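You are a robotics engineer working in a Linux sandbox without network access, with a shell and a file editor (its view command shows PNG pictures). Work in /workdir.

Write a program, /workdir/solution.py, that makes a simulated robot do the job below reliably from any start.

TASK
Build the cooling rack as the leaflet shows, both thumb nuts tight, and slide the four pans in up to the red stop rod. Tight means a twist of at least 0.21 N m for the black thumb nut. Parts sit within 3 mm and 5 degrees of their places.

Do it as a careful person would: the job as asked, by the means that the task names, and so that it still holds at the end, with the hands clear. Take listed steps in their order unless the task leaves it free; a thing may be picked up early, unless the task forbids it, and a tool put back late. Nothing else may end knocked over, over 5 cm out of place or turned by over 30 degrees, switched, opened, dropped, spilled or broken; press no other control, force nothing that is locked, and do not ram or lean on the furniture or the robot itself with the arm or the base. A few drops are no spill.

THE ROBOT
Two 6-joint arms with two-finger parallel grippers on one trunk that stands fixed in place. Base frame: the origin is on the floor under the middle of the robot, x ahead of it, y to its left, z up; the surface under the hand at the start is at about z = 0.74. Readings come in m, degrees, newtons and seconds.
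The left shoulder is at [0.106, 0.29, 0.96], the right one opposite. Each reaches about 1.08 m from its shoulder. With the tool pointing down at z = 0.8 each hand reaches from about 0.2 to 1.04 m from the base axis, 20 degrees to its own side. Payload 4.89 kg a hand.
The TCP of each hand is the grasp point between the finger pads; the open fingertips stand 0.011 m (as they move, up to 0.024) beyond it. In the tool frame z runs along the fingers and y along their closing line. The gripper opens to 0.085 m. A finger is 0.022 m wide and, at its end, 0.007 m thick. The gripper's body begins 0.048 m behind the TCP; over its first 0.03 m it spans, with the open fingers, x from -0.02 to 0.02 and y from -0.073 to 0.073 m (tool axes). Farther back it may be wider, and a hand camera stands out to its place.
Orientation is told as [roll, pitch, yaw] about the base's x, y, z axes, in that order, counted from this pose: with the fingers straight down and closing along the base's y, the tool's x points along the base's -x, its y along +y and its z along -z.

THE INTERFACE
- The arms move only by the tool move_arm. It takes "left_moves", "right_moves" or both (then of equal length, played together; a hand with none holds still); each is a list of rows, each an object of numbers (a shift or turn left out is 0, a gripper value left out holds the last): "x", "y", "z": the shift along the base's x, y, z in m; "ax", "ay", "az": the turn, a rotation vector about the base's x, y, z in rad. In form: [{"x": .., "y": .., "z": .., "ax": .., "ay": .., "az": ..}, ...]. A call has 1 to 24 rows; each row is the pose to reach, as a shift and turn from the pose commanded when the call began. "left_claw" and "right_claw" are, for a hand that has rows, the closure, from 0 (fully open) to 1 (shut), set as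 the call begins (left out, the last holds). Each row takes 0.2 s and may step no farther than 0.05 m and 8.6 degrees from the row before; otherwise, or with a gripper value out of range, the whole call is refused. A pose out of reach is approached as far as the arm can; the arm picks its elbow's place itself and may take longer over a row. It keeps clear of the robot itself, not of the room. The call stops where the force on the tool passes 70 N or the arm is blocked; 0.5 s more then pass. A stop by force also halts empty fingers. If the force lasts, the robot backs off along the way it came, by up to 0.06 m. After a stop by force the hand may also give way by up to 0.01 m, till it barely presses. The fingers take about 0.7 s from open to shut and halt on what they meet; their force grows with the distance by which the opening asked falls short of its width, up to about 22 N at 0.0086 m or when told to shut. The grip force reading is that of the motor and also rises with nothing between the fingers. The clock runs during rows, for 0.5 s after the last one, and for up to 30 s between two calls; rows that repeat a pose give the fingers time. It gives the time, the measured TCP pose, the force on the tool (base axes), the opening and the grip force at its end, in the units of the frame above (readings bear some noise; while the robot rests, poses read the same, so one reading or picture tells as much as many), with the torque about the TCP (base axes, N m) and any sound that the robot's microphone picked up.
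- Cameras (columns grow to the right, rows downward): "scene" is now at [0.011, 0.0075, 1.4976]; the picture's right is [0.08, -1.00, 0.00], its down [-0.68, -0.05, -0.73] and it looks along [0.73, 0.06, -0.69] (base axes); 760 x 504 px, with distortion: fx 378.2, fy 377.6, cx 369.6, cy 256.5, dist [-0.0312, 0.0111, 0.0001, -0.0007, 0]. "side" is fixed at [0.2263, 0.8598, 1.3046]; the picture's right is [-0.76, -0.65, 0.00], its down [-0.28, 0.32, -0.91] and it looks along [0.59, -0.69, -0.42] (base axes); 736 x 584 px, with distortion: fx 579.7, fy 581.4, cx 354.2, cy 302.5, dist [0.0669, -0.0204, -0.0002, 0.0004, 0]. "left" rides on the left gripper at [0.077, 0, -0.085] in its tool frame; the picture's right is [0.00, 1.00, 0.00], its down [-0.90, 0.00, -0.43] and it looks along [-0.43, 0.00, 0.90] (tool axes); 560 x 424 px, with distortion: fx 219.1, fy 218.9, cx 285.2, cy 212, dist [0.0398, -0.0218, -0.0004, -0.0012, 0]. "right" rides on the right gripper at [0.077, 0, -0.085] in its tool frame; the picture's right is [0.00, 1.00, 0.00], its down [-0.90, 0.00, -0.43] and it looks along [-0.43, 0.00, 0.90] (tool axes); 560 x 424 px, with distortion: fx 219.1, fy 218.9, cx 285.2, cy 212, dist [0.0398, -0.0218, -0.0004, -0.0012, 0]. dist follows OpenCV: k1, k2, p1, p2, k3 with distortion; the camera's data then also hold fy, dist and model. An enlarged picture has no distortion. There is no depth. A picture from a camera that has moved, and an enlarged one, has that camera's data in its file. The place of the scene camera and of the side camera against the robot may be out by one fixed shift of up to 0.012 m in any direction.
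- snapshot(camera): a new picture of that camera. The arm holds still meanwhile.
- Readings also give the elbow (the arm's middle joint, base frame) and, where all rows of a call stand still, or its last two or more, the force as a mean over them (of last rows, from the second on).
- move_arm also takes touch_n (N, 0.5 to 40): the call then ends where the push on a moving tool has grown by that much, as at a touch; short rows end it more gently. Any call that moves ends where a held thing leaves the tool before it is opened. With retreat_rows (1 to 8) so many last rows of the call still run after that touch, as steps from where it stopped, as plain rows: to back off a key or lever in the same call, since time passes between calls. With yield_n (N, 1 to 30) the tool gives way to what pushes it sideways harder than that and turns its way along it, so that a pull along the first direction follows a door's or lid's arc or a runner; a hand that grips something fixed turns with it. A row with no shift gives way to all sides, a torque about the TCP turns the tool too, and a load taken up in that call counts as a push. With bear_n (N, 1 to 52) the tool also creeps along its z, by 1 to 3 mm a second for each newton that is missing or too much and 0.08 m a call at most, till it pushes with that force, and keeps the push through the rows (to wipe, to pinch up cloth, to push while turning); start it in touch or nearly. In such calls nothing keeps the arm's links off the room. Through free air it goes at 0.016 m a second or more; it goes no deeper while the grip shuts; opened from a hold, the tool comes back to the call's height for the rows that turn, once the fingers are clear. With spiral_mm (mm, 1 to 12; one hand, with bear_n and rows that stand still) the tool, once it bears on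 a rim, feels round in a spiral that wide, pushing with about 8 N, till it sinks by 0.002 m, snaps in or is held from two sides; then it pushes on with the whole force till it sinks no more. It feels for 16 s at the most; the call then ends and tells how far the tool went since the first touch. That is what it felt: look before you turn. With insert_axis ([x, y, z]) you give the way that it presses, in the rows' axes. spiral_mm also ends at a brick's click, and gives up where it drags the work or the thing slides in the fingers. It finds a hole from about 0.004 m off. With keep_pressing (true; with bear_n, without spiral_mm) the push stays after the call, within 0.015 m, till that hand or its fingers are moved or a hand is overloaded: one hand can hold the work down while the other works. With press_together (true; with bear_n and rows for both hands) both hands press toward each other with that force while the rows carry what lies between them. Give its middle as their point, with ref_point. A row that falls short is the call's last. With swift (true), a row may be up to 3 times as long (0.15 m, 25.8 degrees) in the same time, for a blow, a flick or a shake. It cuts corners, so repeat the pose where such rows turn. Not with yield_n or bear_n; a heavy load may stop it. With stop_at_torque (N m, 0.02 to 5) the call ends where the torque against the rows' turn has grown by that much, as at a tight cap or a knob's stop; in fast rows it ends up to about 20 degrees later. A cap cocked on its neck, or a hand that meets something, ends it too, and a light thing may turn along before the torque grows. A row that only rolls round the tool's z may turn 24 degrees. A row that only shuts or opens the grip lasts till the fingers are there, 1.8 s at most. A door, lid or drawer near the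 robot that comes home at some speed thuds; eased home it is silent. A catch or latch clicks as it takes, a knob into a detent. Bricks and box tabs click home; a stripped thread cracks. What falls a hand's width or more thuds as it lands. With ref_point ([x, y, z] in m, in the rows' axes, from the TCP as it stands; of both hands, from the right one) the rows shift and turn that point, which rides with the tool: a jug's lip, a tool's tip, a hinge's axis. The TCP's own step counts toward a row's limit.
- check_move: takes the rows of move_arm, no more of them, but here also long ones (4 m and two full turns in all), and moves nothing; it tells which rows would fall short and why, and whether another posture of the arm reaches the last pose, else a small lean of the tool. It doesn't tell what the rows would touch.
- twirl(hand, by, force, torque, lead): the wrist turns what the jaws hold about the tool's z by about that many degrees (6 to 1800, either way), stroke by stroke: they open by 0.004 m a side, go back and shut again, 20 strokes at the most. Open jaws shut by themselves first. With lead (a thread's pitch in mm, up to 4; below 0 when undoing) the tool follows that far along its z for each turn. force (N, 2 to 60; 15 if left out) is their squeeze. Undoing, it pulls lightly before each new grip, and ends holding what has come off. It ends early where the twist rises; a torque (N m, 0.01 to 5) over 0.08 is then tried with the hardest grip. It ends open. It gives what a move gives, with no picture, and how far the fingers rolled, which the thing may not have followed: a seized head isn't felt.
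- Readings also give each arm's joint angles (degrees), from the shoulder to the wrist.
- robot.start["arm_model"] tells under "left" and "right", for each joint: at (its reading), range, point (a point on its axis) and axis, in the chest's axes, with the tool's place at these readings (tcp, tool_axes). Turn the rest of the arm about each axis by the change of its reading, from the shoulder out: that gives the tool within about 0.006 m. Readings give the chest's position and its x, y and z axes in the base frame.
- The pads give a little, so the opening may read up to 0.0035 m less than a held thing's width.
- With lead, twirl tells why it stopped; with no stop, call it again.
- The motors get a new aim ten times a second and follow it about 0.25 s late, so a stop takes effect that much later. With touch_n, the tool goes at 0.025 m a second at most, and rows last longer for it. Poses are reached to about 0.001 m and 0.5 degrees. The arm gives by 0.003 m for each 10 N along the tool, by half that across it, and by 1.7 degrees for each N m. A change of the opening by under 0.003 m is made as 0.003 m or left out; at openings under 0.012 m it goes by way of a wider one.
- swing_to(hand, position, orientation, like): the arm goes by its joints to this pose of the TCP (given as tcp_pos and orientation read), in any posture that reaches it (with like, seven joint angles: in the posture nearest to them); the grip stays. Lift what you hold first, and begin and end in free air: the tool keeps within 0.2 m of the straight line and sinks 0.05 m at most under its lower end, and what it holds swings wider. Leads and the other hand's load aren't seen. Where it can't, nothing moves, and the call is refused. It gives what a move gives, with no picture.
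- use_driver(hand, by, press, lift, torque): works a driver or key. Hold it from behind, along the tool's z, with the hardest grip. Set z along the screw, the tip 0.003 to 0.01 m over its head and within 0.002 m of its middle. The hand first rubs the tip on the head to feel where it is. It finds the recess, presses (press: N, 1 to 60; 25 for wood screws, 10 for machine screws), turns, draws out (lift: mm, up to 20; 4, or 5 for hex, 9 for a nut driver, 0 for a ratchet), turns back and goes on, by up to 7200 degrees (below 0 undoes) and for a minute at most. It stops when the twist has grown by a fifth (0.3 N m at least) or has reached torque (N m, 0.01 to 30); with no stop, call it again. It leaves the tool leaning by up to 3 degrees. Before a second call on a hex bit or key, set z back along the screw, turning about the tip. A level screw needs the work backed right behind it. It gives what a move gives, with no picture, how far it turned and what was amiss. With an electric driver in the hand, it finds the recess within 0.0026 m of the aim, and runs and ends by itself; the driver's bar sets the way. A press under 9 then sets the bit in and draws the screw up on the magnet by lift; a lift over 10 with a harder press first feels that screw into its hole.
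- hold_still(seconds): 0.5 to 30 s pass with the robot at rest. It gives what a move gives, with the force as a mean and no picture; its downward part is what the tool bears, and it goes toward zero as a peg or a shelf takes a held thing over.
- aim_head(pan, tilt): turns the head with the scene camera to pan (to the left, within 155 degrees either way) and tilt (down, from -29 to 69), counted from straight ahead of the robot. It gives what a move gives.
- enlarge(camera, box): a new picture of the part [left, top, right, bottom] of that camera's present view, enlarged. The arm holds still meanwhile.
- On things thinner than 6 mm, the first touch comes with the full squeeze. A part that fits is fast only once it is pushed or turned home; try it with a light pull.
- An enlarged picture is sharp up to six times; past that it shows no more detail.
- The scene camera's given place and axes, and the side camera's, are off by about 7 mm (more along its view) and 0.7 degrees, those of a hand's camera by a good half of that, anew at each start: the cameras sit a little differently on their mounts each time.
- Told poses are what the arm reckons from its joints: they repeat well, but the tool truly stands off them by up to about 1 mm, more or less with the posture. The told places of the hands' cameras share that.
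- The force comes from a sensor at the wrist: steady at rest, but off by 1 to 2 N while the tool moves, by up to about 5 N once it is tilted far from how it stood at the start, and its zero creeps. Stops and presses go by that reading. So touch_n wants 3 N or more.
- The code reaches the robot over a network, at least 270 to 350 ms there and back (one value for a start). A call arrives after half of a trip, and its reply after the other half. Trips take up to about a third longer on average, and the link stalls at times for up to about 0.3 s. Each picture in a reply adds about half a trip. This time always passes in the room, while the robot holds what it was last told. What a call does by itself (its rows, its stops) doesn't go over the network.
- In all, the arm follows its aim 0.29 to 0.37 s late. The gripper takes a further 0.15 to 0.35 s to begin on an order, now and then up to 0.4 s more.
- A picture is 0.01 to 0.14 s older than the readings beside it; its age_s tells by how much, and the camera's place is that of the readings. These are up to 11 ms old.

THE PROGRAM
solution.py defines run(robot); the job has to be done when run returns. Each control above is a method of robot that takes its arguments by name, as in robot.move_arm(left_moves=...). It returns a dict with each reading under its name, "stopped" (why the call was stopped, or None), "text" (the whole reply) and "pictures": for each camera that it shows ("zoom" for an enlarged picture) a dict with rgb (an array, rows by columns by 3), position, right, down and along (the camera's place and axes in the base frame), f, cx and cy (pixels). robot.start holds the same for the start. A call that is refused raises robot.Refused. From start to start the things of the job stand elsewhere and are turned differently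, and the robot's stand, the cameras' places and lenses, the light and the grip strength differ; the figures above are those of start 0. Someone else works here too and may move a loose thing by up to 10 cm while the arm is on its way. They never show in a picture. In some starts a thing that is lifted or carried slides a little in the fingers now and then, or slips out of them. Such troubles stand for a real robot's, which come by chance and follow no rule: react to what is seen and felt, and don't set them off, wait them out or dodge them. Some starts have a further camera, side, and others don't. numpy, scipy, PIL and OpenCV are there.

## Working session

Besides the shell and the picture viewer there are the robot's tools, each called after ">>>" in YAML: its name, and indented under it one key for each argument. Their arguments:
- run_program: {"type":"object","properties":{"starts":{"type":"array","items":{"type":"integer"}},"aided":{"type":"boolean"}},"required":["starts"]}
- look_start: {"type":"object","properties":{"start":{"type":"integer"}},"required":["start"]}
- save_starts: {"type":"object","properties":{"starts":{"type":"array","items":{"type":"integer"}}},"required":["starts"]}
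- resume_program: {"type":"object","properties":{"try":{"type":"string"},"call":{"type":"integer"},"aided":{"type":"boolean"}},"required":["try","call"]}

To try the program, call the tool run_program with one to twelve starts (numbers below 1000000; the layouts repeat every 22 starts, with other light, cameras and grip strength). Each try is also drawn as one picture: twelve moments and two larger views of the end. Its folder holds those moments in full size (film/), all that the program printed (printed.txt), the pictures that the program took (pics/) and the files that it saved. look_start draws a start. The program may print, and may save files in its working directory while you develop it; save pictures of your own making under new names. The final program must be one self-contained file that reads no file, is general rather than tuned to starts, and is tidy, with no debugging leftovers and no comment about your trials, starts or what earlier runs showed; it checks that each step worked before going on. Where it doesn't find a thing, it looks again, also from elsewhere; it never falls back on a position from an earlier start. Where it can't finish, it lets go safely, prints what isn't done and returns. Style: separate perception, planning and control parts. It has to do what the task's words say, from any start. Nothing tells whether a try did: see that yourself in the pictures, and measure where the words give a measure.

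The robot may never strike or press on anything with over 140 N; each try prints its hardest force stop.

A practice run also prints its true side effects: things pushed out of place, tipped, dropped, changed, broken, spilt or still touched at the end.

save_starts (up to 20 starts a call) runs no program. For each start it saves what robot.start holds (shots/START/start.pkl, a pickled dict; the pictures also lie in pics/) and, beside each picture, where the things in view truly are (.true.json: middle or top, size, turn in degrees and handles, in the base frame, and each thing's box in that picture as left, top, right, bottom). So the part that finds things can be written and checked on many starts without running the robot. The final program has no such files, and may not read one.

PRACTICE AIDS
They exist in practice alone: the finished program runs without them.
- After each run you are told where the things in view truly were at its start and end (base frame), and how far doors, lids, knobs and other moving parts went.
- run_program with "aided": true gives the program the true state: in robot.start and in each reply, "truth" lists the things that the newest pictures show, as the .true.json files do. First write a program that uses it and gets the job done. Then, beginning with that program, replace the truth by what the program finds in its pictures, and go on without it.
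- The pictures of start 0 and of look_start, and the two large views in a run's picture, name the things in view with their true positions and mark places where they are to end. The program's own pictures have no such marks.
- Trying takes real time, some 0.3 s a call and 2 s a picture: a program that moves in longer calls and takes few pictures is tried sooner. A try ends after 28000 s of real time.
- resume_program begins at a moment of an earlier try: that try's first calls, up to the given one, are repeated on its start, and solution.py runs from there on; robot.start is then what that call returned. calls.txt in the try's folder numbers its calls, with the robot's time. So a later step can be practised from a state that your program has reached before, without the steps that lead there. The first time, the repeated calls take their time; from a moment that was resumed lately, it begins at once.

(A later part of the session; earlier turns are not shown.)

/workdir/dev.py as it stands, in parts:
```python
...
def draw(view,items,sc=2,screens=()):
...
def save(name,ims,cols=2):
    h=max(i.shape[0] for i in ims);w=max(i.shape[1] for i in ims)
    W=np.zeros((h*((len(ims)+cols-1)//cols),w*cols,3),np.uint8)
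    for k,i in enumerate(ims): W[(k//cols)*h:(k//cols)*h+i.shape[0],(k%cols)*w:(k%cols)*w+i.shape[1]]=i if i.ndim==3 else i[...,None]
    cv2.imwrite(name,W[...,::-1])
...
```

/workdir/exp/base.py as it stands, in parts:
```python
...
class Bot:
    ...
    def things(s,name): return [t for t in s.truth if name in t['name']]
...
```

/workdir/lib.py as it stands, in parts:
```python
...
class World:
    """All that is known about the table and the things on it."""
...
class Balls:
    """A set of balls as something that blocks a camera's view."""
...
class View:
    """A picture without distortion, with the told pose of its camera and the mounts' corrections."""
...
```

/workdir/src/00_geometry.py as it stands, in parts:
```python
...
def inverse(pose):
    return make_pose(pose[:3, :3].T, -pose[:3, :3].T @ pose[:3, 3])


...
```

```bash
cd /workdir && cat src/08*.py exp/trace.py build.sh ed.py dev.py
```

```text
# ======================================================================================
# The job
# ======================================================================================

class Job:
    """Goes through the leaflet's steps, looking over the table before each."""

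    TRIES = 8
    # Heading (toward the robot's middle), lean and roll of the views by which a hand's camera is calibrated.
    CALIBRATION_VIEWS = [(55, 40, 50), (30, 25, 0), (0, 45, 0), (30, 50, -90), (30, 25, -90), (30, 30, -170),
                         (15, 35, -130), (15, 35, -45), (15, 30, 45)]

    def __init__(self, robot):
        self.world, self.rig = World(), Rig(robot)
        self.planner = Planner(self.world, {hand: Arm(hand, robot.start) for hand in HANDS}, self.rig.tools)
        self.handler = Handler(self.world, self.rig, self.planner)
        self.done = []

    # ---- getting to know the table ----

    def clear_view(self):
        """Draws both hands aside, high over whatever stands on the table."""
        for hand in HANDS:
            poses = [self.rig.tools[hand].copy(), PARKED[hand].copy(), PARKED[hand]]
            poses[0][2, 3] = poses[1][2, 3] = max(poses[0][2, 3], TABLE_HEIGHT + 0.31)
            self.rig.move(hand, poses, TRAVEL, 0.03)

    def find_table(self):
        for pan, tilt in ((0, 42), (-20, 42), (20, 42), (0, 55)):
            outline = table_outline(self.rig.glance("scene"), self.world.table_z)
            if outline is not None:
                self.world.table_outline = outline
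                return
            self.rig.call("aim_head", pan=pan, tilt=tilt)
        raise Setback("the table is not in view")

    def scene_views(self):
        """The two overlapping halves of the table, enlarged."""
        (front, right), (back, left) = self.world.table_outline.min(axis=0), self.world.table_outline.max(axis=0)
        z, overlap = self.world.table_z, 0.62 * (left - right)
        return [self.rig.look("scene", [(x, y, height) for x, height in ((front, z), (back - 0.08, z + 0.27)) for y in ys])
                for ys in ((left - overlap, left), (right, right + overlap))]

    def other_views(self):
        """Views of the table from elsewhere: by the side camera, if there is one, and by the hands."""
        if "side" in self.rig.lenses:
            yield self.rig.glance("side")
        middle = self.world.table_outline.mean(axis=0)
        for hand in HANDS:
            for ahead, aside, lean in ((-0.2, 0.35, 25), (0.0, 0.3, 40), (-0.15, 0.05, 30), (0.05, 0.1, 35)):
                target = (middle[0] + ahead, middle[1] + SIDE[hand] * aside, self.world.table_z)
                lookout = look_pose(target, 0.5, bearing(target - self.planner.arms[hand].root), lean, 0)
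                if self.handler.can_travel(hand, lookout):
                    self.handler.travel(hand, lookout)
                    yield self.rig.look(hand, [target], 0.3)
            self.handler.park(hand)

    def survey(self, enough, rough=False):
        """Looks over the table, and goes on looking from elsewhere till `enough` is known."""
        for hand in HANDS:
            self.handler.park(hand)
        survey = Survey(self.world, self.scene_views(), rough)
        survey.update()
        views = self.other_views()
        while not enough():
            view = next(views, None)
            if view is None:
                missing = {thing.kind for thing in self.world.things if thing.pose is None}
                raise Setback("not found: " + ", ".join(sorted(missing)))
            Survey(self.world, [view], rough or view.camera == "side").seek_missing()
        return survey

    def calibrate_scene(self, survey, landmarks):
        world = self.world
        self.rig.mounts["scene"], poses, _ = best_mount(list(landmarks.values()), 0.012, 0.8)
        for thing in world.things:
            thing.pose = None
        for thing, pose in zip(landmarks, poses):
            world.put(thing, pose)
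        world.table_outline = table_outline(self.rig.lenses["scene"], world.table_z)
        Survey(world, survey.views).seek_missing()

    def calibrate_hand(self, hand):
        """Finds how the hand's camera sits on its mount, from several views of the base; gives the base's pose."""
        base, sightings = self.world.base, []
        guess, spread = base.pose, freedom(base.pose, (0.02, 0.02, 0.005), (0.3, 0.3, 2))
        pose, miss = guess, np.inf
        for heading, lean, roll in self.CALIBRATION_VIEWS:
            lookout = look_pose(place(guess), 0.3, -SIDE[hand] * heading, lean, -SIDE[hand] * roll)
            if len(sightings) < 6 and self.handler.can_travel(hand, lookout):
                self.handler.travel(hand, lookout)
                view = self.rig.look(hand, extent(base.shape, pose), 0.025)
                doubt = freedom(pose, [0.01 / (1 + len(sightings))] * 3, (0.6, 0.6, 1))
                fit = fit_pose(view, base.shape, pose, doubt, self.world.obstacles(base))
                if fit.share > 0.75:
                    sightings.append((view.told, inverse(view.pose) @ fit.pose))
                    self.rig.mounts[hand], (pose,), miss = best_mount([Landmark(base.shape, guess, spread, sightings)], 0.006, 0.5)
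        self.handler.park(hand)
        if len(sightings) < 4 or miss > 0.0008:
            raise Setback(f"the views of the base by the {hand} hand do not agree")
        return pose

    def prepare(self):
        world = self.world
        self.find_table()
        survey = self.survey(lambda: all(thing.pose is not None for thing in (world.base, world.holder)), rough=True)
        landmarks = {thing: survey.landmark(thing) for thing in world.things
                     if thing.pose is not None and thing.kind in ("base", "pan", "bar", "holder")}
        self.calibrate_scene(survey, landmarks)
        left, right = (self.calibrate_hand(hand) for hand in HANDS)
        middle = nudged(left, difference(left, right) / 2)
        pose = flat_pose(*place(middle), yaw_of(middle))
        rise, world.table_z = pose[2, 3] - BASE_HEIGHT - world.table_z, pose[2, 3] - BASE_HEIGHT
        landmarks = {thing: landmark._replace(guess=shift(z=rise) @ landmark.guess) for thing, landmark in landmarks.items()}
        landmarks[world.base] = landmarks[world.base]._replace(guess=pose, spread=np.zeros((6, 6)))
        self.calibrate_scene(survey, landmarks)

    # ---- building ----

    def install(self, seat):
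        """Puts the handiest of the parts that suit the seat into it; gives that part."""
        def found():
            return [part for part in self.world.spare_parts(seat) if part.pose is not None]

        def trouble(part):
            goal = self.world.base.pose @ seat.pose
            distance = gap(part.pose, goal)[0]
            return -1 if distance < 0.1 else 3 * distance + (self.planner.next_leg(part, goal) or [np.inf])[0]

        if not self.handler.hold:
            self.survey(lambda: found() and self.world.base.pose is not None)
        part = self.handler.hold.part if self.handler.hold else min(found(), key=trouble)
        self.handler.install(part, seat)
        return part

    def persist(self, action, *arguments):
        for tries_left in reversed(range(self.TRIES)):
            try:
                return action(*arguments)
            except Setback as setback:
                if not tries_left:
                    raise
                print(f"Trying again: {setback}.")

    def build(self):
        for seat in SEATS[len(self.done):]:
            part = self.persist(self.install, seat)
            if seat.kind == "nut":
                twist = self.persist(NutDriver(self.handler, part, seat).tighten)
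                print(f"The {seat.name} is tight at {twist:.2f} N m.")
            else:
                print(f"The {seat.name} is in place.")
            self.done.append(seat.name)

    def stand_clear(self):
        for hand in HANDS:
            if self.handler.load(hand):
                self.handler.let_go(hand, self.handler.hold.grasp.opening)
            self.handler.park(hand)

    def perform(self):
        try:
            self.clear_view()
            self.persist(self.prepare)
            self.build()
        except Setback as setback:
            print(f"Giving up: {setback}.")
        self.stand_clear()
        left = [seat.name for seat in SEATS if seat.name not in self.done]
        print("Not done: " + ", ".join(left) + "." if left else "The rack is built and the four pans are in.")


def run(robot):
    Job(robot).perform()
import pickle, time, os, sys, traceback
np.set_printoptions(suppress=True,precision=2,linewidth=220)
RESUME=None
STOP_AFTER=None
_out=open('trace.txt','w',buffering=1); _print=print
def T(*a): _print('[%d %.0fs]'%(Proxy.n,Proxy.t),*a,file=_out)
def print(*a): _print('[%d %.0fs]'%(Proxy.n,Proxy.t),*a) if not str(a[0]).endswith('in place.') else None; T('##',*a)
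def mm(d): return np.concatenate([d[:3]*1000,np.degrees(d[3:])]).round(1)
class Proxy:
    n=0; t=0; truth=None
    def __init__(s,r): s.r=r; s.start=r.start; s.Refused=r.Refused
    def __getattr__(s,name):
        def f(**k):
            Proxy.n+=1
            r=getattr(s.r,name)(**k); Proxy.t=r.get('t',Proxy.t)
            if name=='move_arm':
                h='left' if 'left_moves' in k else 'right'
                extra=[l[:110] for l in r['text'].split('\n') if not l.startswith(('t:','left_','right_','chest','head'))]
                T(' mv',h[0],len(k[h+'_moves']),{a:b for a,b in k.items() if not a.startswith(h)} or '',r[h+'_tcp_pos'],r[h+'_orientation'],'F',r[h+'_force'],'M',r[h+'_moment'],'w',r[h+'_width'],r[h+'_finger_force'],*extra)
            else: Proxy.truth=r.get('truth')
            return r
        return f
_view=Rig.view
def view(s,camera,picture):
    v=_view(s,camera,picture); v.n=Proxy.n
    os.makedirs('v',exist_ok=True)
    pickle.dump(dict(camera=camera,picture={**picture,'rgb':cv2.imencode('.png',picture['rgb'])[1]},mounts=dict(s.mounts),screens=[(b.balls,p) for b,p in v.screens],state=state(JOB),truth=Proxy.truth),open('v/%d.pkl'%Proxy.n,'wb'))
    return v
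Rig.view=view
def state(j):
    w=j.world; h=j.handler.hold
    return dict(n=Proxy.n,z=w.table_z,outline=w.table_outline,things=[(t.pose,t.carrier and w.things.index(t.carrier),t.slot) for t in w.things],mounts=dict(j.rig.mounts),brackets=dict(j.rig.brackets),tools=dict(j.rig.tools),done=list(j.done),
      hold=h and (h.hand,w.things.index(h.part),h.grip,tuple(h.grasp)))
def restore(j,s):
    w=j.world; Proxy.n=s['n']; w.table_z=s['z']; w.table_outline=s['outline']
    for t,(p,c,sl) in zip(w.things,s['things']): t.pose,t.carrier,t.slot=p,(None if c is None else w.things[c]),sl
    j.rig.mounts.update(s['mounts']); j.rig.brackets.update(s['brackets']); j.rig.tools.update(s['tools']); j.done=s['done']
    h=s['hold']; j.handler.hold=h and Hold(h[0],w.things[h[1]],h[2],Grasp(*h[3]))
_fit=fit_pose; FITS=[]
def fit_pose(view,shape,guess,spread,screens=()):
    f=_fit(view,shape,guess,spread,screens); FITS.append(f); return f
def wrapm(cls,name,before=None,after=None):
    g=getattr(cls,name)
    def f(s,*a,**k):
        n=len(FITS); b=before(s,*a) if before else None
        try: r=g(s,*a,**k)
        except Setback: T(name,'raised',['%.2f/%d'%x[1:] for x in FITS[n:][-9:]]); raise
        if after: T(name,after(s,r,b,*a),' '.join('%.2f/%d'%x[1:] for x in FITS[n:][-9:]))
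        return r
    setattr(cls,name,f)
wrapm(Handler,'locate',None,lambda s,r,b,h,p,g:(p.kind,None if r is None else mm(difference(g,r))))
wrapm(Handler,'regard',lambda s,*a:s.hold.grip,lambda s,r,b,*a:(s.hold.part.kind,'toolframe',mm(difference(np.eye(4),s.hold.grip@inverse(b)))))
wrapm(Handler,'rack_in',None,lambda s,r,b,*a:mm(difference(s.world.base.pose,r)))
wrapm(Handler,'misfit',None,lambda s,r,b,h,p,*a:(p.kind,mm(r)))
wrapm(Job,'calibrate_hand',None,lambda s,r,b,h:(h,mm(difference(np.eye(4),r)),mm(difference(np.eye(4),s.rig.mounts[h]))))
wrapm(Job,'survey',None,lambda s,r,b,*a:' '.join(t.kind[:2]+('X' if t.pose is None else str((t.middle*1000).astype(int))) for t in s.world.things if not t.carrier))
wrapm(Planner,'next_leg',None,lambda s,r,b,*a:r and (round(r[0],1),r[1].put.hand,r[1].put.index,r[1].put.station.kind))
wrapm(NutDriver,'pull_tight',None,lambda s,r,b:(r,s.turned))
wrapm(Job,'install',lambda s,seat:(T('=====',seat.name),pickle.dump(state(s),open('v/s%d.pkl'%Proxy.n,'wb'))))
def run(robot):
    global JOB
    t0=time.time(); p=Proxy(robot); os.makedirs('v',exist_ok=True)
    if STOP_AFTER: del SEATS_TODO[STOP_AFTER:]
    try:
        if RESUME:
            now=robot.start; p.start=pickle.load(open(os.path.dirname(RESUME)+'/start.pkl','rb')); JOB=Job(p); restore(JOB,pickle.load(open(RESUME,'rb')))
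            JOB.rig.readings=p.hold_still(seconds=0.5); JOB.clear_view=JOB.prepare=lambda:None
        else: JOB=Job(p)
        pickle.dump(p.start,open('v/start.pkl','wb'))
        JOB.perform()
    except Exception: _print(traceback.format_exc()[-1200:])
    _print('real %.0f cpu %.0f'%(time.time()-t0,time.process_time()))
#!/bin/bash
cd /workdir; python3 - "$@" <<'PY'
import sys,glob
parts=[open(f).read().strip('\n') for f in sorted(glob.glob('src/0*.py'))+sys.argv[1:]]
open('solution.py','w').write('\n\n\n'.join(parts)+'\n')
open('lib.py','w').write('\n\n\n'.join(open(f).read().strip('\n') for f in sorted(glob.glob('src/0*.py')))+'\n')
PY
python3 -c "import solution"
def sub(p,*pairs):
    import glob
    p=glob.glob('/workdir/src/%s*'%p)[0] if len(p)==2 else p
    s=open(p).read()
    for a,b in zip(pairs[::2],pairs[1::2]):
        assert a in s,(p,a); s=s.replace(a,b)
    open(p,'w').write(s)
def cut(p,a,b,new):
    import glob
    p=glob.glob('/workdir/src/%s*'%p)[0] if len(p)==2 else p
    s=open(p).read(); i=s.index(a); j=s.index(b,i+1) if b else len(s)
    open(p,'w').write(s[:i]+new+s[j:])
from solution import *
import pickle
np.set_printoptions(suppress=True,precision=2,linewidth=200)
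def draw(view,items,sc=2,screens=()):
    im=cv2.resize(view.rgb,None,fx=sc,fy=sc,interpolation=cv2.INTER_CUBIC)
    im=(255*np.clip(im/255.,0,1)**0.7).astype(np.uint8)
    for shape,pose in items:
        s=EdgeScan(view,shape,pose,0.002,[i for i in list(items)+list(screens) if i[1] is not pose])
        if not s.count: continue
        off,st=s.nearest(0.0006)
        for p,o,t in zip(s.pixels,off,st):
            ok=abs(o)<max(1,0.0006*s.scale) and t>0.4
            cv2.circle(im,tuple(int(v) for v in np.rint(((p+0.5)*sc-0.5)*16)),20,(0,255,0) if ok else (255,0,0),-1,cv2.LINE_AA,4)
    return im
def save(name,ims,cols=2):
    h=max(i.shape[0] for i in ims);w=max(i.shape[1] for i in ims)
    W=np.zeros((h*((len(ims)+cols-1)//cols),w*cols,3),np.uint8)
    for k,i in enumerate(ims): W[(k//cols)*h:(k//cols)*h+i.shape[0],(k%cols)*w:(k%cols)*w+i.shape[1]]=i if i.ndim==3 else i[...,None]
    cv2.imwrite(name,W[...,::-1])
def mm(d): return np.concatenate([d[:3]*1000,np.degrees(d[3:])])
import glob,time
def survey_log(s): return pickle.load(open(glob.glob(f'/workdir/runs/01[12]_start{s}')[0]+'/log.pkl','rb'))
KIND={'side frame':('frame','dark'),'red stop rod':('rod','red'),'wooden top bar':('bar','wood'),'black bun pan':('pan','dark'),'silver bun pan':('pan','pale'),'black thumb nut':('nut','dark')}
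def errors(w,truth):
    out=[]
    for t in truth:
        if t['name'] not in KIND: continue
        c=[p for p in w.parts if (p.kind,p.colour)==KIND[t['name']] and p.pose is not None]
        out.append(t['name'].split()[-1][0]+('%d'%(1000*min(norm(p.middle-t['centre']) for p in c)) if c else 'X'))
    return ' '.join(out)
```

```bash
cd /workdir && ./build.sh exp/trace.py && rm -f trace.txt
```

```text
(no output)
```

>>> run_program:
  starts: [0,1,2]

```text
start 0: the program ran to its end; ended at 903 s after 448 calls; force stops 0; side effects: none; picture: runs/014_start0/film.png
truly, at the start (base frame, m): side frame middle [0.91, 0.541, 0.857], turned -113.0 degrees; side frame middle [0.886, 0.485, 0.857], turned -113.0 degrees; red stop rod middle [0.788, 0.561, 0.838], turned -23.0 degrees; wooden top bar middle [0.796, -0.344, 0.754], turned -2.0 degrees; black bun pan middle [0.697, -0.132, 0.75], turned -84.0 degrees; silver bun pan middle [0.859, -0.212, 0.75], turned -94.0 degrees; black bun pan middle [0.936, 0.291, 0.75], turned -87.0 degrees; silver bun pan middle [0.74, 0.315, 0.75], turned -95.0 degrees; black thumb nut middle [0.887, -0.474, 0.747], turned 11.0 degrees; black thumb nut middle [0.791, -0.414, 0.747], turned 110.0 degrees; wooden frame holder middle [0.866, 0.528, 0.751], turned -113.0 degrees
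truly, at the end (base frame, m): side frame middle [0.86, -0.044, 0.855], turned 90.0 degrees; side frame middle [0.86, 0.144, 0.855], turned -90.0 degrees; red stop rod middle [0.933, 0.05, 0.836], turned -45.0 degrees; wooden top bar middle [0.86, 0.051, 0.959], turned 90.0 degrees; black bun pan middle [0.697, -0.132, 0.75], turned -84.0 degrees; silver bun pan middle [0.859, -0.212, 0.75], turned -94.0 degrees; black bun pan middle [0.936, 0.291, 0.75], turned -87.0 degrees; silver bun pan middle [0.74, 0.315, 0.75], turned -95.0 degrees; black thumb nut middle [0.861, 0.15, 0.96], turned 30.0 degrees; black thumb nut middle [0.86, -0.05, 0.96], turned 152.0 degrees
[98 214s] Trying again: the bar is no longer where it was seen.
[236 521s] The right thumb nut is tight at 0.38 N m.
[312 696s] Trying again: the nut took 0.34 N m and sits 3.5 mm off its place.
[339 734s] Trying again: the nut took 0.32 N m and sits 2.6 mm off its place.
[357 761s] Trying again: the nut took 0.35 N m and sits 3.2 mm off its place.
[375 789s] Trying again: the nut took 0.38 N m and sits 3.4 mm off its place.
[393 816s] Trying again: the nut took 0.37 N m and sits 3.5 mm off its place.
[411 844s] Trying again: the nut took 0.34 N m and sits 3.5 mm off its place.
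[429 870s] Trying again: the nut took 0.36 N m and sits 3.5 mm off its place.
[447 897s] Giving up: the nut took 0.37 N m and sits 3.4 mm off its place.
[448 903s] Not done: left thumb nut, lower black pan, lower silver pan, upper black pan, upper silver pan.
real 1125 cpu 28

start 1: the program ran to its end; ended at 929 s after 433 calls; force stops 0; side effects: none; picture: runs/014_start1/film.png
truly, at the start (base frame, m): side frame middle [0.854, 0.327, 0.857], turned -92.0 degrees; side frame middle [0.852, 0.267, 0.857], turned -92.0 degrees; red stop rod middle [0.733, 0.303, 0.838], turned -2.0 degrees; wooden top bar middle [0.879, -0.644, 0.754], turned 21.0 degrees; black bun pan middle [0.695, -0.318, 0.75], turned -95.0 degrees; silver bun pan middle [0.944, -0.419, 0.75], turned -115.0 degrees; black bun pan middle [0.968, 0.121, 0.75], turned -14.0 degrees; silver bun pan middle [0.691, 0.113, 0.75], turned -96.0 degrees; black thumb nut middle [0.808, -0.389, 0.747], turned 84.0 degrees; black thumb nut middle [0.764, -0.501, 0.747], turned 162.0 degrees; wooden frame holder middle [0.818, 0.299, 0.751], turned -92.0 degrees
truly, at the end (base frame, m): side frame middle [0.86, -0.244, 0.855], turned 90.0 degrees; side frame middle [0.861, -0.056, 0.855], turned -90.0 degrees; red stop rod middle [0.933, -0.15, 0.836], turned -44.0 degrees; wooden top bar middle [0.86, -0.15, 0.959], turned 90.0 degrees; black bun pan middle [0.862, -0.15, 0.8], turned -90.0 degrees; silver bun pan middle [0.862, -0.15, 0.838], turned -90.0 degrees; black bun pan middle [0.862, -0.15, 0.876], turned -90.0 degrees; silver bun pan middle [0.861, -0.15, 0.914], turned -90.0 degrees; black thumb nut middle [0.86, -0.25, 0.96], turned 170.0 degrees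; black thumb nut middle [0.861, -0.05, 0.96], turned 165.0 degrees
[211 449s] Trying again: the nut took 0.36 N m and sits 2.5 mm off its place.
[229 475s] The right thumb nut is tight at 0.43 N m.
[347 728s] The left thumb nut is tight at 0.39 N m.
[433 929s] The rack is built and the four pans are in.
real 1142 cpu 42

start 2: the program ran to its end; ended at 242 s after 114 calls; force stops 0; side effects: none; picture: runs/014_start2/film.png
truly, at the start (base frame, m): side frame middle [0.902, 0.512, 0.857], turned -65.0 degrees; side frame middle [0.928, 0.458, 0.857], turned -65.0 degrees; red stop rod middle [0.806, 0.435, 0.838], turned 25.0 degrees; wooden top bar middle [0.912, -0.475, 0.754], turned -12.0 degrees; black bun pan middle [0.695, -0.211, 0.75], turned 97.0 degrees; silver bun pan middle [0.912, -0.247, 0.75], turned -168.0 degrees; black bun pan middle [0.996, 0.236, 0.75], turned 175.0 degrees; silver bun pan middle [0.729, 0.247, 0.75], turned -76.0 degrees; black thumb nut middle [0.903, -0.555, 0.747], turned 148.0 degrees; black thumb nut middle [0.656, -0.416, 0.747], turned -179.0 degrees
truly, at the end (base frame, m): side frame middle [0.86, -0.094, 0.855], turned 90.0 degrees; side frame middle [0.86, 0.094, 0.855], turned -90.0 degrees; red stop rod middle [1.039, 0.002, 0.756], turned -125.0 degrees; wooden top bar middle [0.912, -0.475, 0.754], turned -12.0 degrees; black bun pan middle [0.695, -0.211, 0.75], turned 97.0 degrees; silver bun pan middle [0.912, -0.247, 0.75], turned -168.0 degrees; black bun pan middle [0.996, 0.236, 0.75], turned 175.0 degrees; silver bun pan middle [0.729, 0.247, 0.75], turned -76.0 degrees; black thumb nut middle [0.903, -0.555, 0.747], turned 148.0 degrees; black thumb nut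 middle [0.656, -0.416, 0.747], turned -179.0 degrees
[99 213s] Trying again: the rod is not seen in its place.
[102 219s] Trying again: no way was found to bring the rod to its place.
[104 219s] Trying again: no way was found to bring the rod to its place.
[106 219s] Trying again: no way was found to bring the rod to its place.
[108 219s] Trying again: no way was found to bring the rod to its place.
[110 219s] Trying again: no way was found to bring the rod to its place.
[112 219s] Trying again: no way was found to bring the rod to its place.
[114 219s] Giving up: no way was found to bring the rod to its place.
[114 219s] Not done: stop rod, top bar, right thumb nut, left thumb nut, lower black pan, lower silver pan, upper black pan, upper silver pan.
real 263 cpu 38
```

```bash
cd /workdir && grep -v " mv " runs/014_start2/trace.txt | cut -c1-260 | head -60; echo; awk '/===== stop rod/{f=1} f' runs/014_start2/trace.txt | cut -c1-230 | head -30
```

```text
[5 9s] survey le[1149 -304  869] ba[866  16 753] ho[875 493 756] ba[ 915 -460  752] nu[ 904 -539  746] nu[ 656 -402  747] pa[ 694 -196  751] pa[ 910 -230  752] pa[989 253 755] pa[723 261 754] 0.21/385 0.20/371 0.96/373 0.93/375 0.34/373 0.34/373 0.97/86 0.97/8
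[18 42s] calibrate_hand ('left', array([871. ,   0.2, 760.2,  -0. ,  -0. ,   0.1]), array([ 0.4, -0.6, -0.1,  0. ,  0.5, -0.3])) 0.97/315 0.97/316 1.00/316 1.00/296 1.00/295 1.00/307
[31 69s] calibrate_hand ('right', array([870.7,  -0.1, 760.4,  -0.1,  -0.1,   0. ]), array([ 0.5,  1.6, -0.9, -0.1,  0.1, -0.1])) 0.94/278 0.96/303 1.00/316 1.00/296 1.00/303 0.99/301
[31 69s] ===== left side frame
[33 69s] survey le[1150 -321  869] ba[870   0 750] ho[881 476 751] ba[ 913 -475  754] nu[ 657 -416  747] nu[ 904 -555  747] pa[ 696 -211  750] pa[ 913 -246  750] pa[996 236 750] pa[729 246 750] 1.00/316 0.83/1529 0.97/217 0.97/86 0.97/86 0.96/375 0.99/354 0.89
[33 69s] next_leg (np.float64(1.2), 'left', 1, 'seat') 
[33 69s] next_leg (np.float64(1.2), 'left', 1, 'seat') 
[33 69s] next_leg (np.float64(1.2), 'left', 1, 'seat') 
[35 75s] locate ('frame', array([ 0.4, -0.1, -0.1, -0. , -0.1, -0.1])) 0.91/318 0.91/318
[39 84s] regard ('frame', 'toolframe', array([ 0.4, -0.3,  0.4,  0. ,  0.5,  0. ])) 0.84/257 0.85/257 0.85/257 0.64/253 0.75/258 0.37/253 0.39/236 0.37/253 0.36/187
[41 88s] regard ('frame', 'toolframe', array([-0.5, -0.1,  0.9,  0.2,  0.2,  0. ])) 0.85/257 0.86/257 0.84/258 0.57/265 0.51/269 0.36/254 0.42/277 0.38/247 0.35/208
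[41 88s] rack_in [ 0.1 -0.4 -0.2  0.   0.   0.1] 0.98/264
[47 100s] rack_in [ 0.2 -0.2  0.  -0.   0.   0.1] 1.00/248
[47 100s] misfit ('frame', array([ 0.2, -0. , -0.7, -0.1, -0. ,  0.2])) 0.92/318 1.00/248
[47 100s] ## The left side frame is in place.
[47 100s] ===== right side frame
[50 106s] survey le[1150 -321  869] ba[870   0 750] ho[881 476 751] ba[ 913 -475  754] nu[ 657 -416  747] nu[ 904 -555  747] pa[ 696 -211  750] pa[ 913 -246  750] pa[996 236 750] pa[729 246 750] 0.88/954 0.71/869 0.97/217 0.97/86 0.97/86 0.96/375 0.98/354 0.88
[50 106s] next_leg (np.float64(9.4), 'left', 1, 'air') 
[50 106s] next_leg (np.float64(9.4), 'left', 1, 'air') 
[52 112s] locate ('frame', array([ 0.4, -0.1, -0.4, -0. , -0.1, -0.2])) 0.92/319 0.93/319
[56 120s] regard ('frame', 'toolframe', array([ 0.4, -0.2,  1. , -0. , -0.3,  0. ])) 0.86/256 0.86/256 0.86/256 0.75/252 0.74/259 0.39/247 0.35/251 0.37/247 0.41/200
[59 129s] regard ('frame', 'toolframe', array([-0.6,  0.1,  0.8,  0.1,  0.2, -0.1])) 0.84/256 0.83/256 0.84/257 0.58/261 0.82/256 0.43/261 0.39/274 0.32/255 0.34/187
[61 135s] locate ('frame', array([ 0.5,  1.2, -0. , -0.2, -0.1,  0. ])) 0.91/312 0.93/310
[67 150s] regard ('frame', 'toolframe', array([ 0.6,  0.1,  0.1, -0.1, -0.2, -0.3])) 0.84/250 0.85/250 0.83/250 0.51/265 0.77/254 0.37/249 0.34/254 0.36/248 0.40/184
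[67 150s] next_leg (np.float64(0.0), 'right', 14, 'seat') 
[69 156s] regard ('frame', 'toolframe', array([0.1, 0.2, 0.1, 0.1, 0. , 0. ])) 0.87/252 0.86/252 0.85/254 0.51/261 0.44/272 0.44/258 0.29/278 0.44/245 0.33/195
[69 156s] rack_in [-0.5 -0.1  0.  -0.  -0.   0.1] 0.75/949
[75 169s] rack_in [-0.1 -0.1  0.2 -0.1 -0.   0. ] 0.76/788
[75 169s] misfit ('frame', array([ 0. , -0. , -0.5,  0. , -0.1, -0.2])) 0.94/318 0.76/788
[75 169s] ## The right side frame is in place.
[75 169s] ===== stop rod
[78 174s] survey le[1150 -321  869] ba[870   0 750] ho[882 473 750] ba[ 913 -475  754] nu[ 657 -416  747] nu[ 904 -555  747] pa[ 696 -211  750] pa[ 913 -246  750] pa[996 236 750] pa[729 246 750] 0.83/1591 0.75/299 0.98/217 0.98/86 0.97/86 0.96/375 0.99/354 0.8
[78 174s] next_leg (np.float64(0.0), 'left', 1, 'seat') 
[78 174s] next_leg (np.float64(0.0), 'left', 1, 'seat') 
[80 180s] locate ('rod', array([ 0.3,  0.1, -0.5,  0.2,  0.2, -0.1])) 0.98/116 0.97/116
[84 188s] regard ('rod', 'toolframe', array([ 0.1, -0.3,  2.7, -0. ,  0.3, -0. ])) 0.95/103 0.73/103 0.96/101 0.43/103 0.24/86 0.47/103 0.43/94 0.55/104 0.47/58
[87 196s] regard ('rod', 'toolframe', array([-0.4, -0. ,  1. , -0.1,  0.3,  0.1])) 0.96/103 0.74/103 0.86/102 0.45/103 0.50/101 0.40/101 0.43/99 0.17/99 0.52/58
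[87 196s] rack_in [-1.1  0.1  0.3 -0.  -0.2  0. ] 0.76/530
[99 213s] misfit raised ['0.11/117', '0.11/117', '0.12/118', '0.11/116']
[99 213s] install raised ['0.40/101', '0.43/99', '0.17/99', '0.52/58', '0.76/530', '0.11/117', '0.11/117', '0.12/118', '0.11/116']
[99 213s] ## Trying again: the rod is not seen in its place.
[99 213s] ===== stop rod
[102 219s] survey le[1150 -321  869] ba[870   0 750] ho[884 472 748] ro[1051    1  749] ba[ 913 -475  754] nu[ 657 -416  747] nu[ 904 -555  747] pa[ 696 -211  750] pa[ 913 -246  750] pa[996 236 750] pa[729 246 750] 0.97/375 0.98/354 0.88/385 0.96/373 0.92/109 
[102 219s] next_leg None 
[102 219s] install raised ['0.97/375', '0.98/354', '0.88/385', '0.96/373', '0.92/109', '0.72/103', '0.77/79', '0.81/88', '0.43/82']
[102 219s] ## Trying again: no way was found to bring the rod to its place.
[102 219s] ===== stop rod
[104 219s] survey le[1150 -321  869] ba[870   0 750] ho[884 472 748] ro[1051    1  749] ba[ 913 -475  754] nu[ 657 -416  747] nu[ 904 -555  747] pa[ 696 -211  750] pa[ 913 -246  750] pa[996 236 750] pa[729 246 750] 0.98/184 0.92/109 0.98/217 0.97/86 0.97/86 0.
[104 219s] next_leg None 
[104 219s] install raised ['0.98/184', '0.92/109', '0.98/217', '0.97/86', '0.97/86', '0.96/375', '0.99/354', '0.88/385', '0.96/373']
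[104 219s] ## Trying again: no way was found to bring the rod to its place.
[104 219s] ===== stop rod
[106 219s] survey le[1150 -321  869] ba[870   0 750] ho[884 472 748] ro[1051    1  749] ba[ 913 -475  754] nu[ 657 -416  747] nu[ 904 -555  747] pa[ 696 -211  750] pa[ 913 -246  750] pa[996 236 750] pa[729 246 750] 0.99/184 0.92/109 0.98/217 0.97/86 0.97/86 0.
[106 219s] next_leg None 
[106 219s] install raised ['0.99/184', '0.92/109', '0.98/217', '0.97/86', '0.97/86', '0.96/375', '0.99/354', '0.87/385', '0.96/373']
[106 219s] ## Trying again: no way was found to bring the rod to its place.
[106 219s] ===== stop rod
[108 219s] survey le[1150 -321  869] ba[870   0 750] ho[884 472 748] ro[1051    1  749] ba[ 913 -475  754] nu[ 657 -416  747] nu[ 904 -555  747] pa[ 696 -211  750] pa[ 913 -246  750] pa[996 236 750] pa[729 246 750] 0.99/184 0.93/109 0.98/217 0.97/86 0.97/86 0.
[108 219s] next_leg None 
[108 219s] install raised ['0.99/184', '0.93/109', '0.98/217', '0.97/86', '0.97/86', '0.96/375', '0.98/354', '0.88/385', '0.95/373']

[75 169s] ===== stop rod
[76 174s]  mv r 18  [0.3994, -0.7598, 0.999] [-0.1, -0.4, 0.3] F [-0.2, 0.0, 0.2] M [0.0, -0.01, -0.01] w 0.03 0.0 right joints allow a turn about the tool's z of: [230.0, -110.0]
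[78 174s] survey le[1150 -321  869] ba[870   0 750] ho[882 473 750] ba[ 913 -475  754] nu[ 657 -416  747] nu[ 904 -555  747] pa[ 696 -211  750] pa[ 913 -246  750] pa[996 236 750] pa[729 246 750] 0.83/1591 0.75/299 0.98/217 0.98/86
[78 174s] next_leg (np.float64(0.0), 'left', 1, 'seat') 
[78 174s] next_leg (np.float64(0.0), 'left', 1, 'seat') 
[79 180s]  mv l 12  [0.7659, 0.4297, 0.96] [-0.3, -44.4, 8.6] F [2.5, 1.2, 1.2] M [-0.11, 0.45, -0.12] w 0.03 0.0 left joints allow a turn about the tool's z of: [170.0, -170.0]
[80 180s] locate ('rod', array([ 0.3,  0.1, -0.5,  0.2,  0.2, -0.1])) 0.98/116 0.97/116
[81 184s]  mv l 6 {'touch_n': 6} [0.8083, 0.4366, 0.9163] [-0.4, -44.4, 8.6] F [2.8, -0.4, 1.4] M [0.04, 0.5, 0.05] w 0.03 0.0 left joints allow a turn about the tool's z of: [170.0, -170.0]
[82 186s]  mv l 1  [0.8084, 0.4366, 0.9164] [-0.4, -44.4, 8.6] F [2.6, -0.2, 1.5] M [0.02, 0.48, 0.03] w 0.0111 26.2 left joints allow a turn about the tool's z of: [170.0, -170.0]
[83 188s]  mv l 6  [0.8076, 0.4367, 0.9511] [-0.4, -44.4, 8.6] F [2.4, 1.0, 0.1] M [-0.09, 0.38, -0.1] w 0.0111 25.7 left joints allow a turn about the tool's z of: [170.0, -170.0]
[84 188s] regard ('rod', 'toolframe', array([ 0.1, -0.3,  2.7, -0. ,  0.3, -0. ])) 0.95/103 0.73/103 0.96/101 0.43/103 0.24/86 0.47/103 0.43/94 0.55/104 0.47/58
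[85 192s]  mv l 13  [0.7432, 0.093, 0.951] [-0.4, -45.1, -9.7] F [2.6, 0.1, 1.3] M [0.04, 0.52, -0.06] w 0.0111 25.6 left joints allow a turn about the tool's z of: [180.0, -170.0]
[86 196s]  mv l 13  [0.9321, 0.0013, 0.9474] [0.0, -45.5, -15.0] F [1.9, -0.1, 1.2] M [0.07, 0.43, -0.07] w 0.0111 26.0 left joints allow a turn about the tool's z of: [170.0, -170.0]
[87 196s] regard ('rod', 'toolframe', array([-0.4, -0. ,  1. , -0.1,  0.3,  0.1])) 0.96/103 0.74/103 0.86/102 0.45/103 0.50/101 0.40/101 0.43/99 0.17/99 0.52/58
[87 196s] rack_in [-1.1  0.1  0.3 -0.  -0.2  0. ] 0.76/530
[88 198s]  mv l 1 {'touch_n': 6} [0.9297, 0.0016, 0.9376] [0.1, -45.5, -15.0] F [2.3, -0.3, 1.2] M [0.08, 0.47, -0.02] w 0.0111 25.8 left joints allow a turn about the tool's z of: [170.0, -170.0]
[89 200s]  mv l 15 {'touch_n': 4} [0.9297, 0.0012, 0.9293] [0.1, -45.5, -15.1] F [2.3, -0.2, 2.4] M [0.06, 0.44, -0.04] w 0.0111 25.8 left joints allow a turn about the tool's z of: [170.0, -170.0] stopped in row 9 (left hand): th
[90 204s]  mv l 9 {'touch_n': 25} [0.9294, 0.0015, 0.9291] [-0.4, -46.7, -14.7] F [3.3, -0.4, 4.3] M [0.13, 0.31, -0.02] w 0.0111 25.9 left joints allow a turn about the tool's z of: [170.0, -170.0] stopped in row 9 (left hand): t
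[91 205s]  mv l 1  [0.9294, 0.0007, 0.9282] [-0.6, -46.2, -14.5] F [2.5, 0.1, 2.3] M [0.05, 0.54, -0.08] w 0.03 0.2 left joints allow a turn about the tool's z of: [170.0, -170.0]
[92 207s]  mv l 6  [0.8872, 0.0124, 0.969] [-0.6, -46.3, -14.6] F [2.1, -0.5, 1.1] M [0.09, 0.38, -0.02] w 0.03 0.1 left joints allow a turn about the tool's z of: [170.0, -170.0]
[94 209s]  mv l 2  [0.8151, 0.0214, 0.995] [0.2, -49.8, -10.0] F [3.2, 0.3, 1.7] M [0.02, 0.55, -0.1] w 0.03 0.0 left joints allow a turn about the tool's z of: [180.0, -160.0]
[96 211s]  mv l 3  [0.8644, 0.0326, 1.0214] [0.1, -34.7, -24.9] F [1.9, 0.1, 0.9] M [-0.01, 0.35, -0.09] w 0.03 0.2 left joints allow a turn about the tool's z of: [160.0, -180.0]
[98 213s]  mv l 6  [0.7918, -0.0375, 0.9717] [-0.2, -59.8, 15.1] F [4.0, 0.8, 2.3] M [-0.07, 0.65, -0.01] w 0.03 0.0 left joints allow a turn about the tool's z of: [200.0, -140.0]
[99 213s] misfit raised ['0.11/117', '0.11/117', '0.12/118', '0.11/116']
[99 213s] install raised ['0.40/101', '0.43/99', '0.17/99', '0.52/58', '0.76/530', '0.11/117', '0.11/117', '0.12/118', '0.11/116']
[99 213s] ## Trying again: the rod is not seen in its place.
[99 213s] ===== stop rod
[100 219s]  mv l 20  [0.4001, 0.7605, 0.9999] [-0.2, -0.2, 0.2] F [0.5, 0.1, -0.1] M [0.0, 0.07, 0.0] w 0.03 0.1 left joints allow a turn about the tool's z of: [110.0, -230.0]
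[102 219s] survey le[1150 -321  869] ba[870   0 750] ho[884 472 748] ro[1051    1  749] ba[ 913 -475  754] nu[ 657 -416  747] nu[ 904 -555  747] pa[ 696 -211  750] pa[ 913 -246  750] pa[996 236 750] pa[729 246 750] 0.97/375 0.98/3
[102 219s] next_leg None 
```

View /workdir/runs/014_start2/film.png

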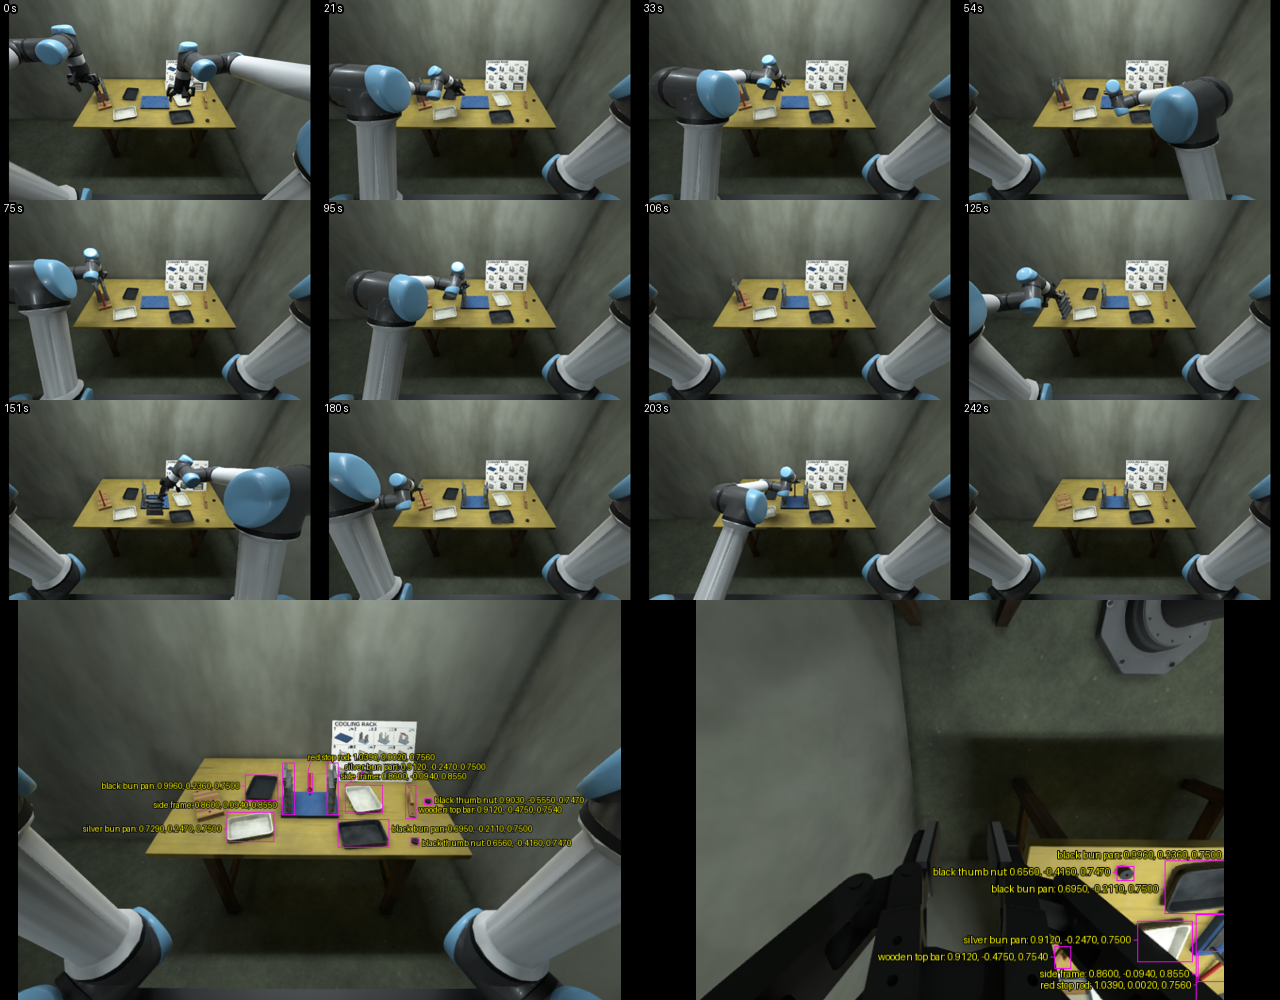

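```bash
cd /workdir && sed -i 's/^from solution import \*/from lib import */' dev.py && cat >> dev.py <<'E'
def load(run,n):
    d=pickle.load(open(glob.glob(f'/workdir/runs/{run}')[0]+f'/v/{n}.pkl','rb'))
    p=dict(d['picture']); p['rgb']=cv2.imdecode(p['rgb'],1)
    v=View(d['camera'],p,d['mounts']); v.screens=[(Balls(b),q) for b,q in d['screens']]
    s=d['state']; w=World(); w.table_z=s['z']; w.table_outline=s['outline']
    for t,(p,c,sl) in zip(w.things,s['things']): t.pose,t.carrier,t.slot=p,(None if c is None else w.things[c]),sl
    return v,w,s
E
cat > t8.py <<'E'
from dev import *
ims=[]
for n in (80,84,87):
    v,w,s=load('014_start2',n); r=w.parts[2]
    pose=r.pose
    if s['hold']: pose=s['tools']['left']@inverse(s['hold'][3][0])
    ims.append(draw(v,[(r.shape,pose)],1.5))
save('pics/a.png',ims,2)
E
python3 t8.py; grep -E "rod" runs/014_start[01]/trace.txt | cut -c1-200
```

```text
runs/014_start0/trace.txt:[75 165s] ===== stop rod
runs/014_start0/trace.txt:[80 175s] locate ('rod', array([2.8, 2. , 0.1, 0.2, 0.1, 0. ])) 1.00/115 1.00/115
runs/014_start0/trace.txt:[84 182s] regard ('rod', 'toolframe', array([-0.7, -0.5, -0.4, -0.2,  0.3,  0.1])) 0.94/101 0.74/105 0.93/101 0.50/105 0.64/102 0.53/108 0.49/101 0.53/97 0.53/60
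runs/014_start0/trace.txt:[87 191s] regard ('rod', 'toolframe', array([-0.4, -0. ,  0.2, -0. ,  0.2,  0. ])) 0.97/101 0.96/103 0.98/101 0.50/103 0.56/101 0.53/103 0.45/101 0.54/101 0.45/60
runs/014_start0/trace.txt:[93 202s] misfit ('rod', array([ 1.3,  0.2, -1.4,  0.1,  0.5,  0.1])) 1.00/117 0.84/686
runs/014_start0/trace.txt:[93 202s] ## The stop rod is in place.
runs/014_start1/trace.txt:[76 173s] ===== stop rod
runs/014_start1/trace.txt:[82 187s] locate ('rod', array([ 1.6, -0.1, -0.3,  0. ,  0.1,  0. ])) 0.97/115 0.97/115
runs/014_start1/trace.txt:[86 196s] regard ('rod', 'toolframe', array([-0.6, -0.4,  1.1, -0. ,  0.4, -0. ])) 0.94/101 0.76/103 0.87/103 0.47/104 0.40/92 0.43/107 0.48/88 0.46/104 0.47/58
runs/014_start1/trace.txt:[89 204s] regard ('rod', 'toolframe', array([-0.6,  0. ,  0.3, -0.1,  0.3,  0.1])) 0.96/101 0.72/101 0.96/101 0.45/103 0.63/101 0.40/103 0.41/99 0.26/99 0.43/56
runs/014_start1/trace.txt:[93 210s] regard ('rod', 'toolframe', array([-0.5, -0. ,  0.1, -0. ,  0.2,  0. ])) 0.98/101 0.95/103 0.97/101 0.46/103 0.68/101 0.38/103 0.47/99 0.39/99 0.46/56
runs/014_start1/trace.txt:[95 211s] regard ('rod', 'toolframe', array([-0.2, -0. , -0.1, -0. ,  0.1,  0. ])) 0.97/101 0.76/101 0.96/101 0.51/103 0.67/100 0.40/103 0.53/99 0.42/99 0.46/56
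runs/014_start1/trace.txt:[101 223s] misfit ('rod', array([ 1.4,  0. , -1.5,  0.1,  0.7,  0.1])) 1.00/117 0.77/656
runs/014_start1/trace.txt:[101 223s] ## The stop rod is in place.
```

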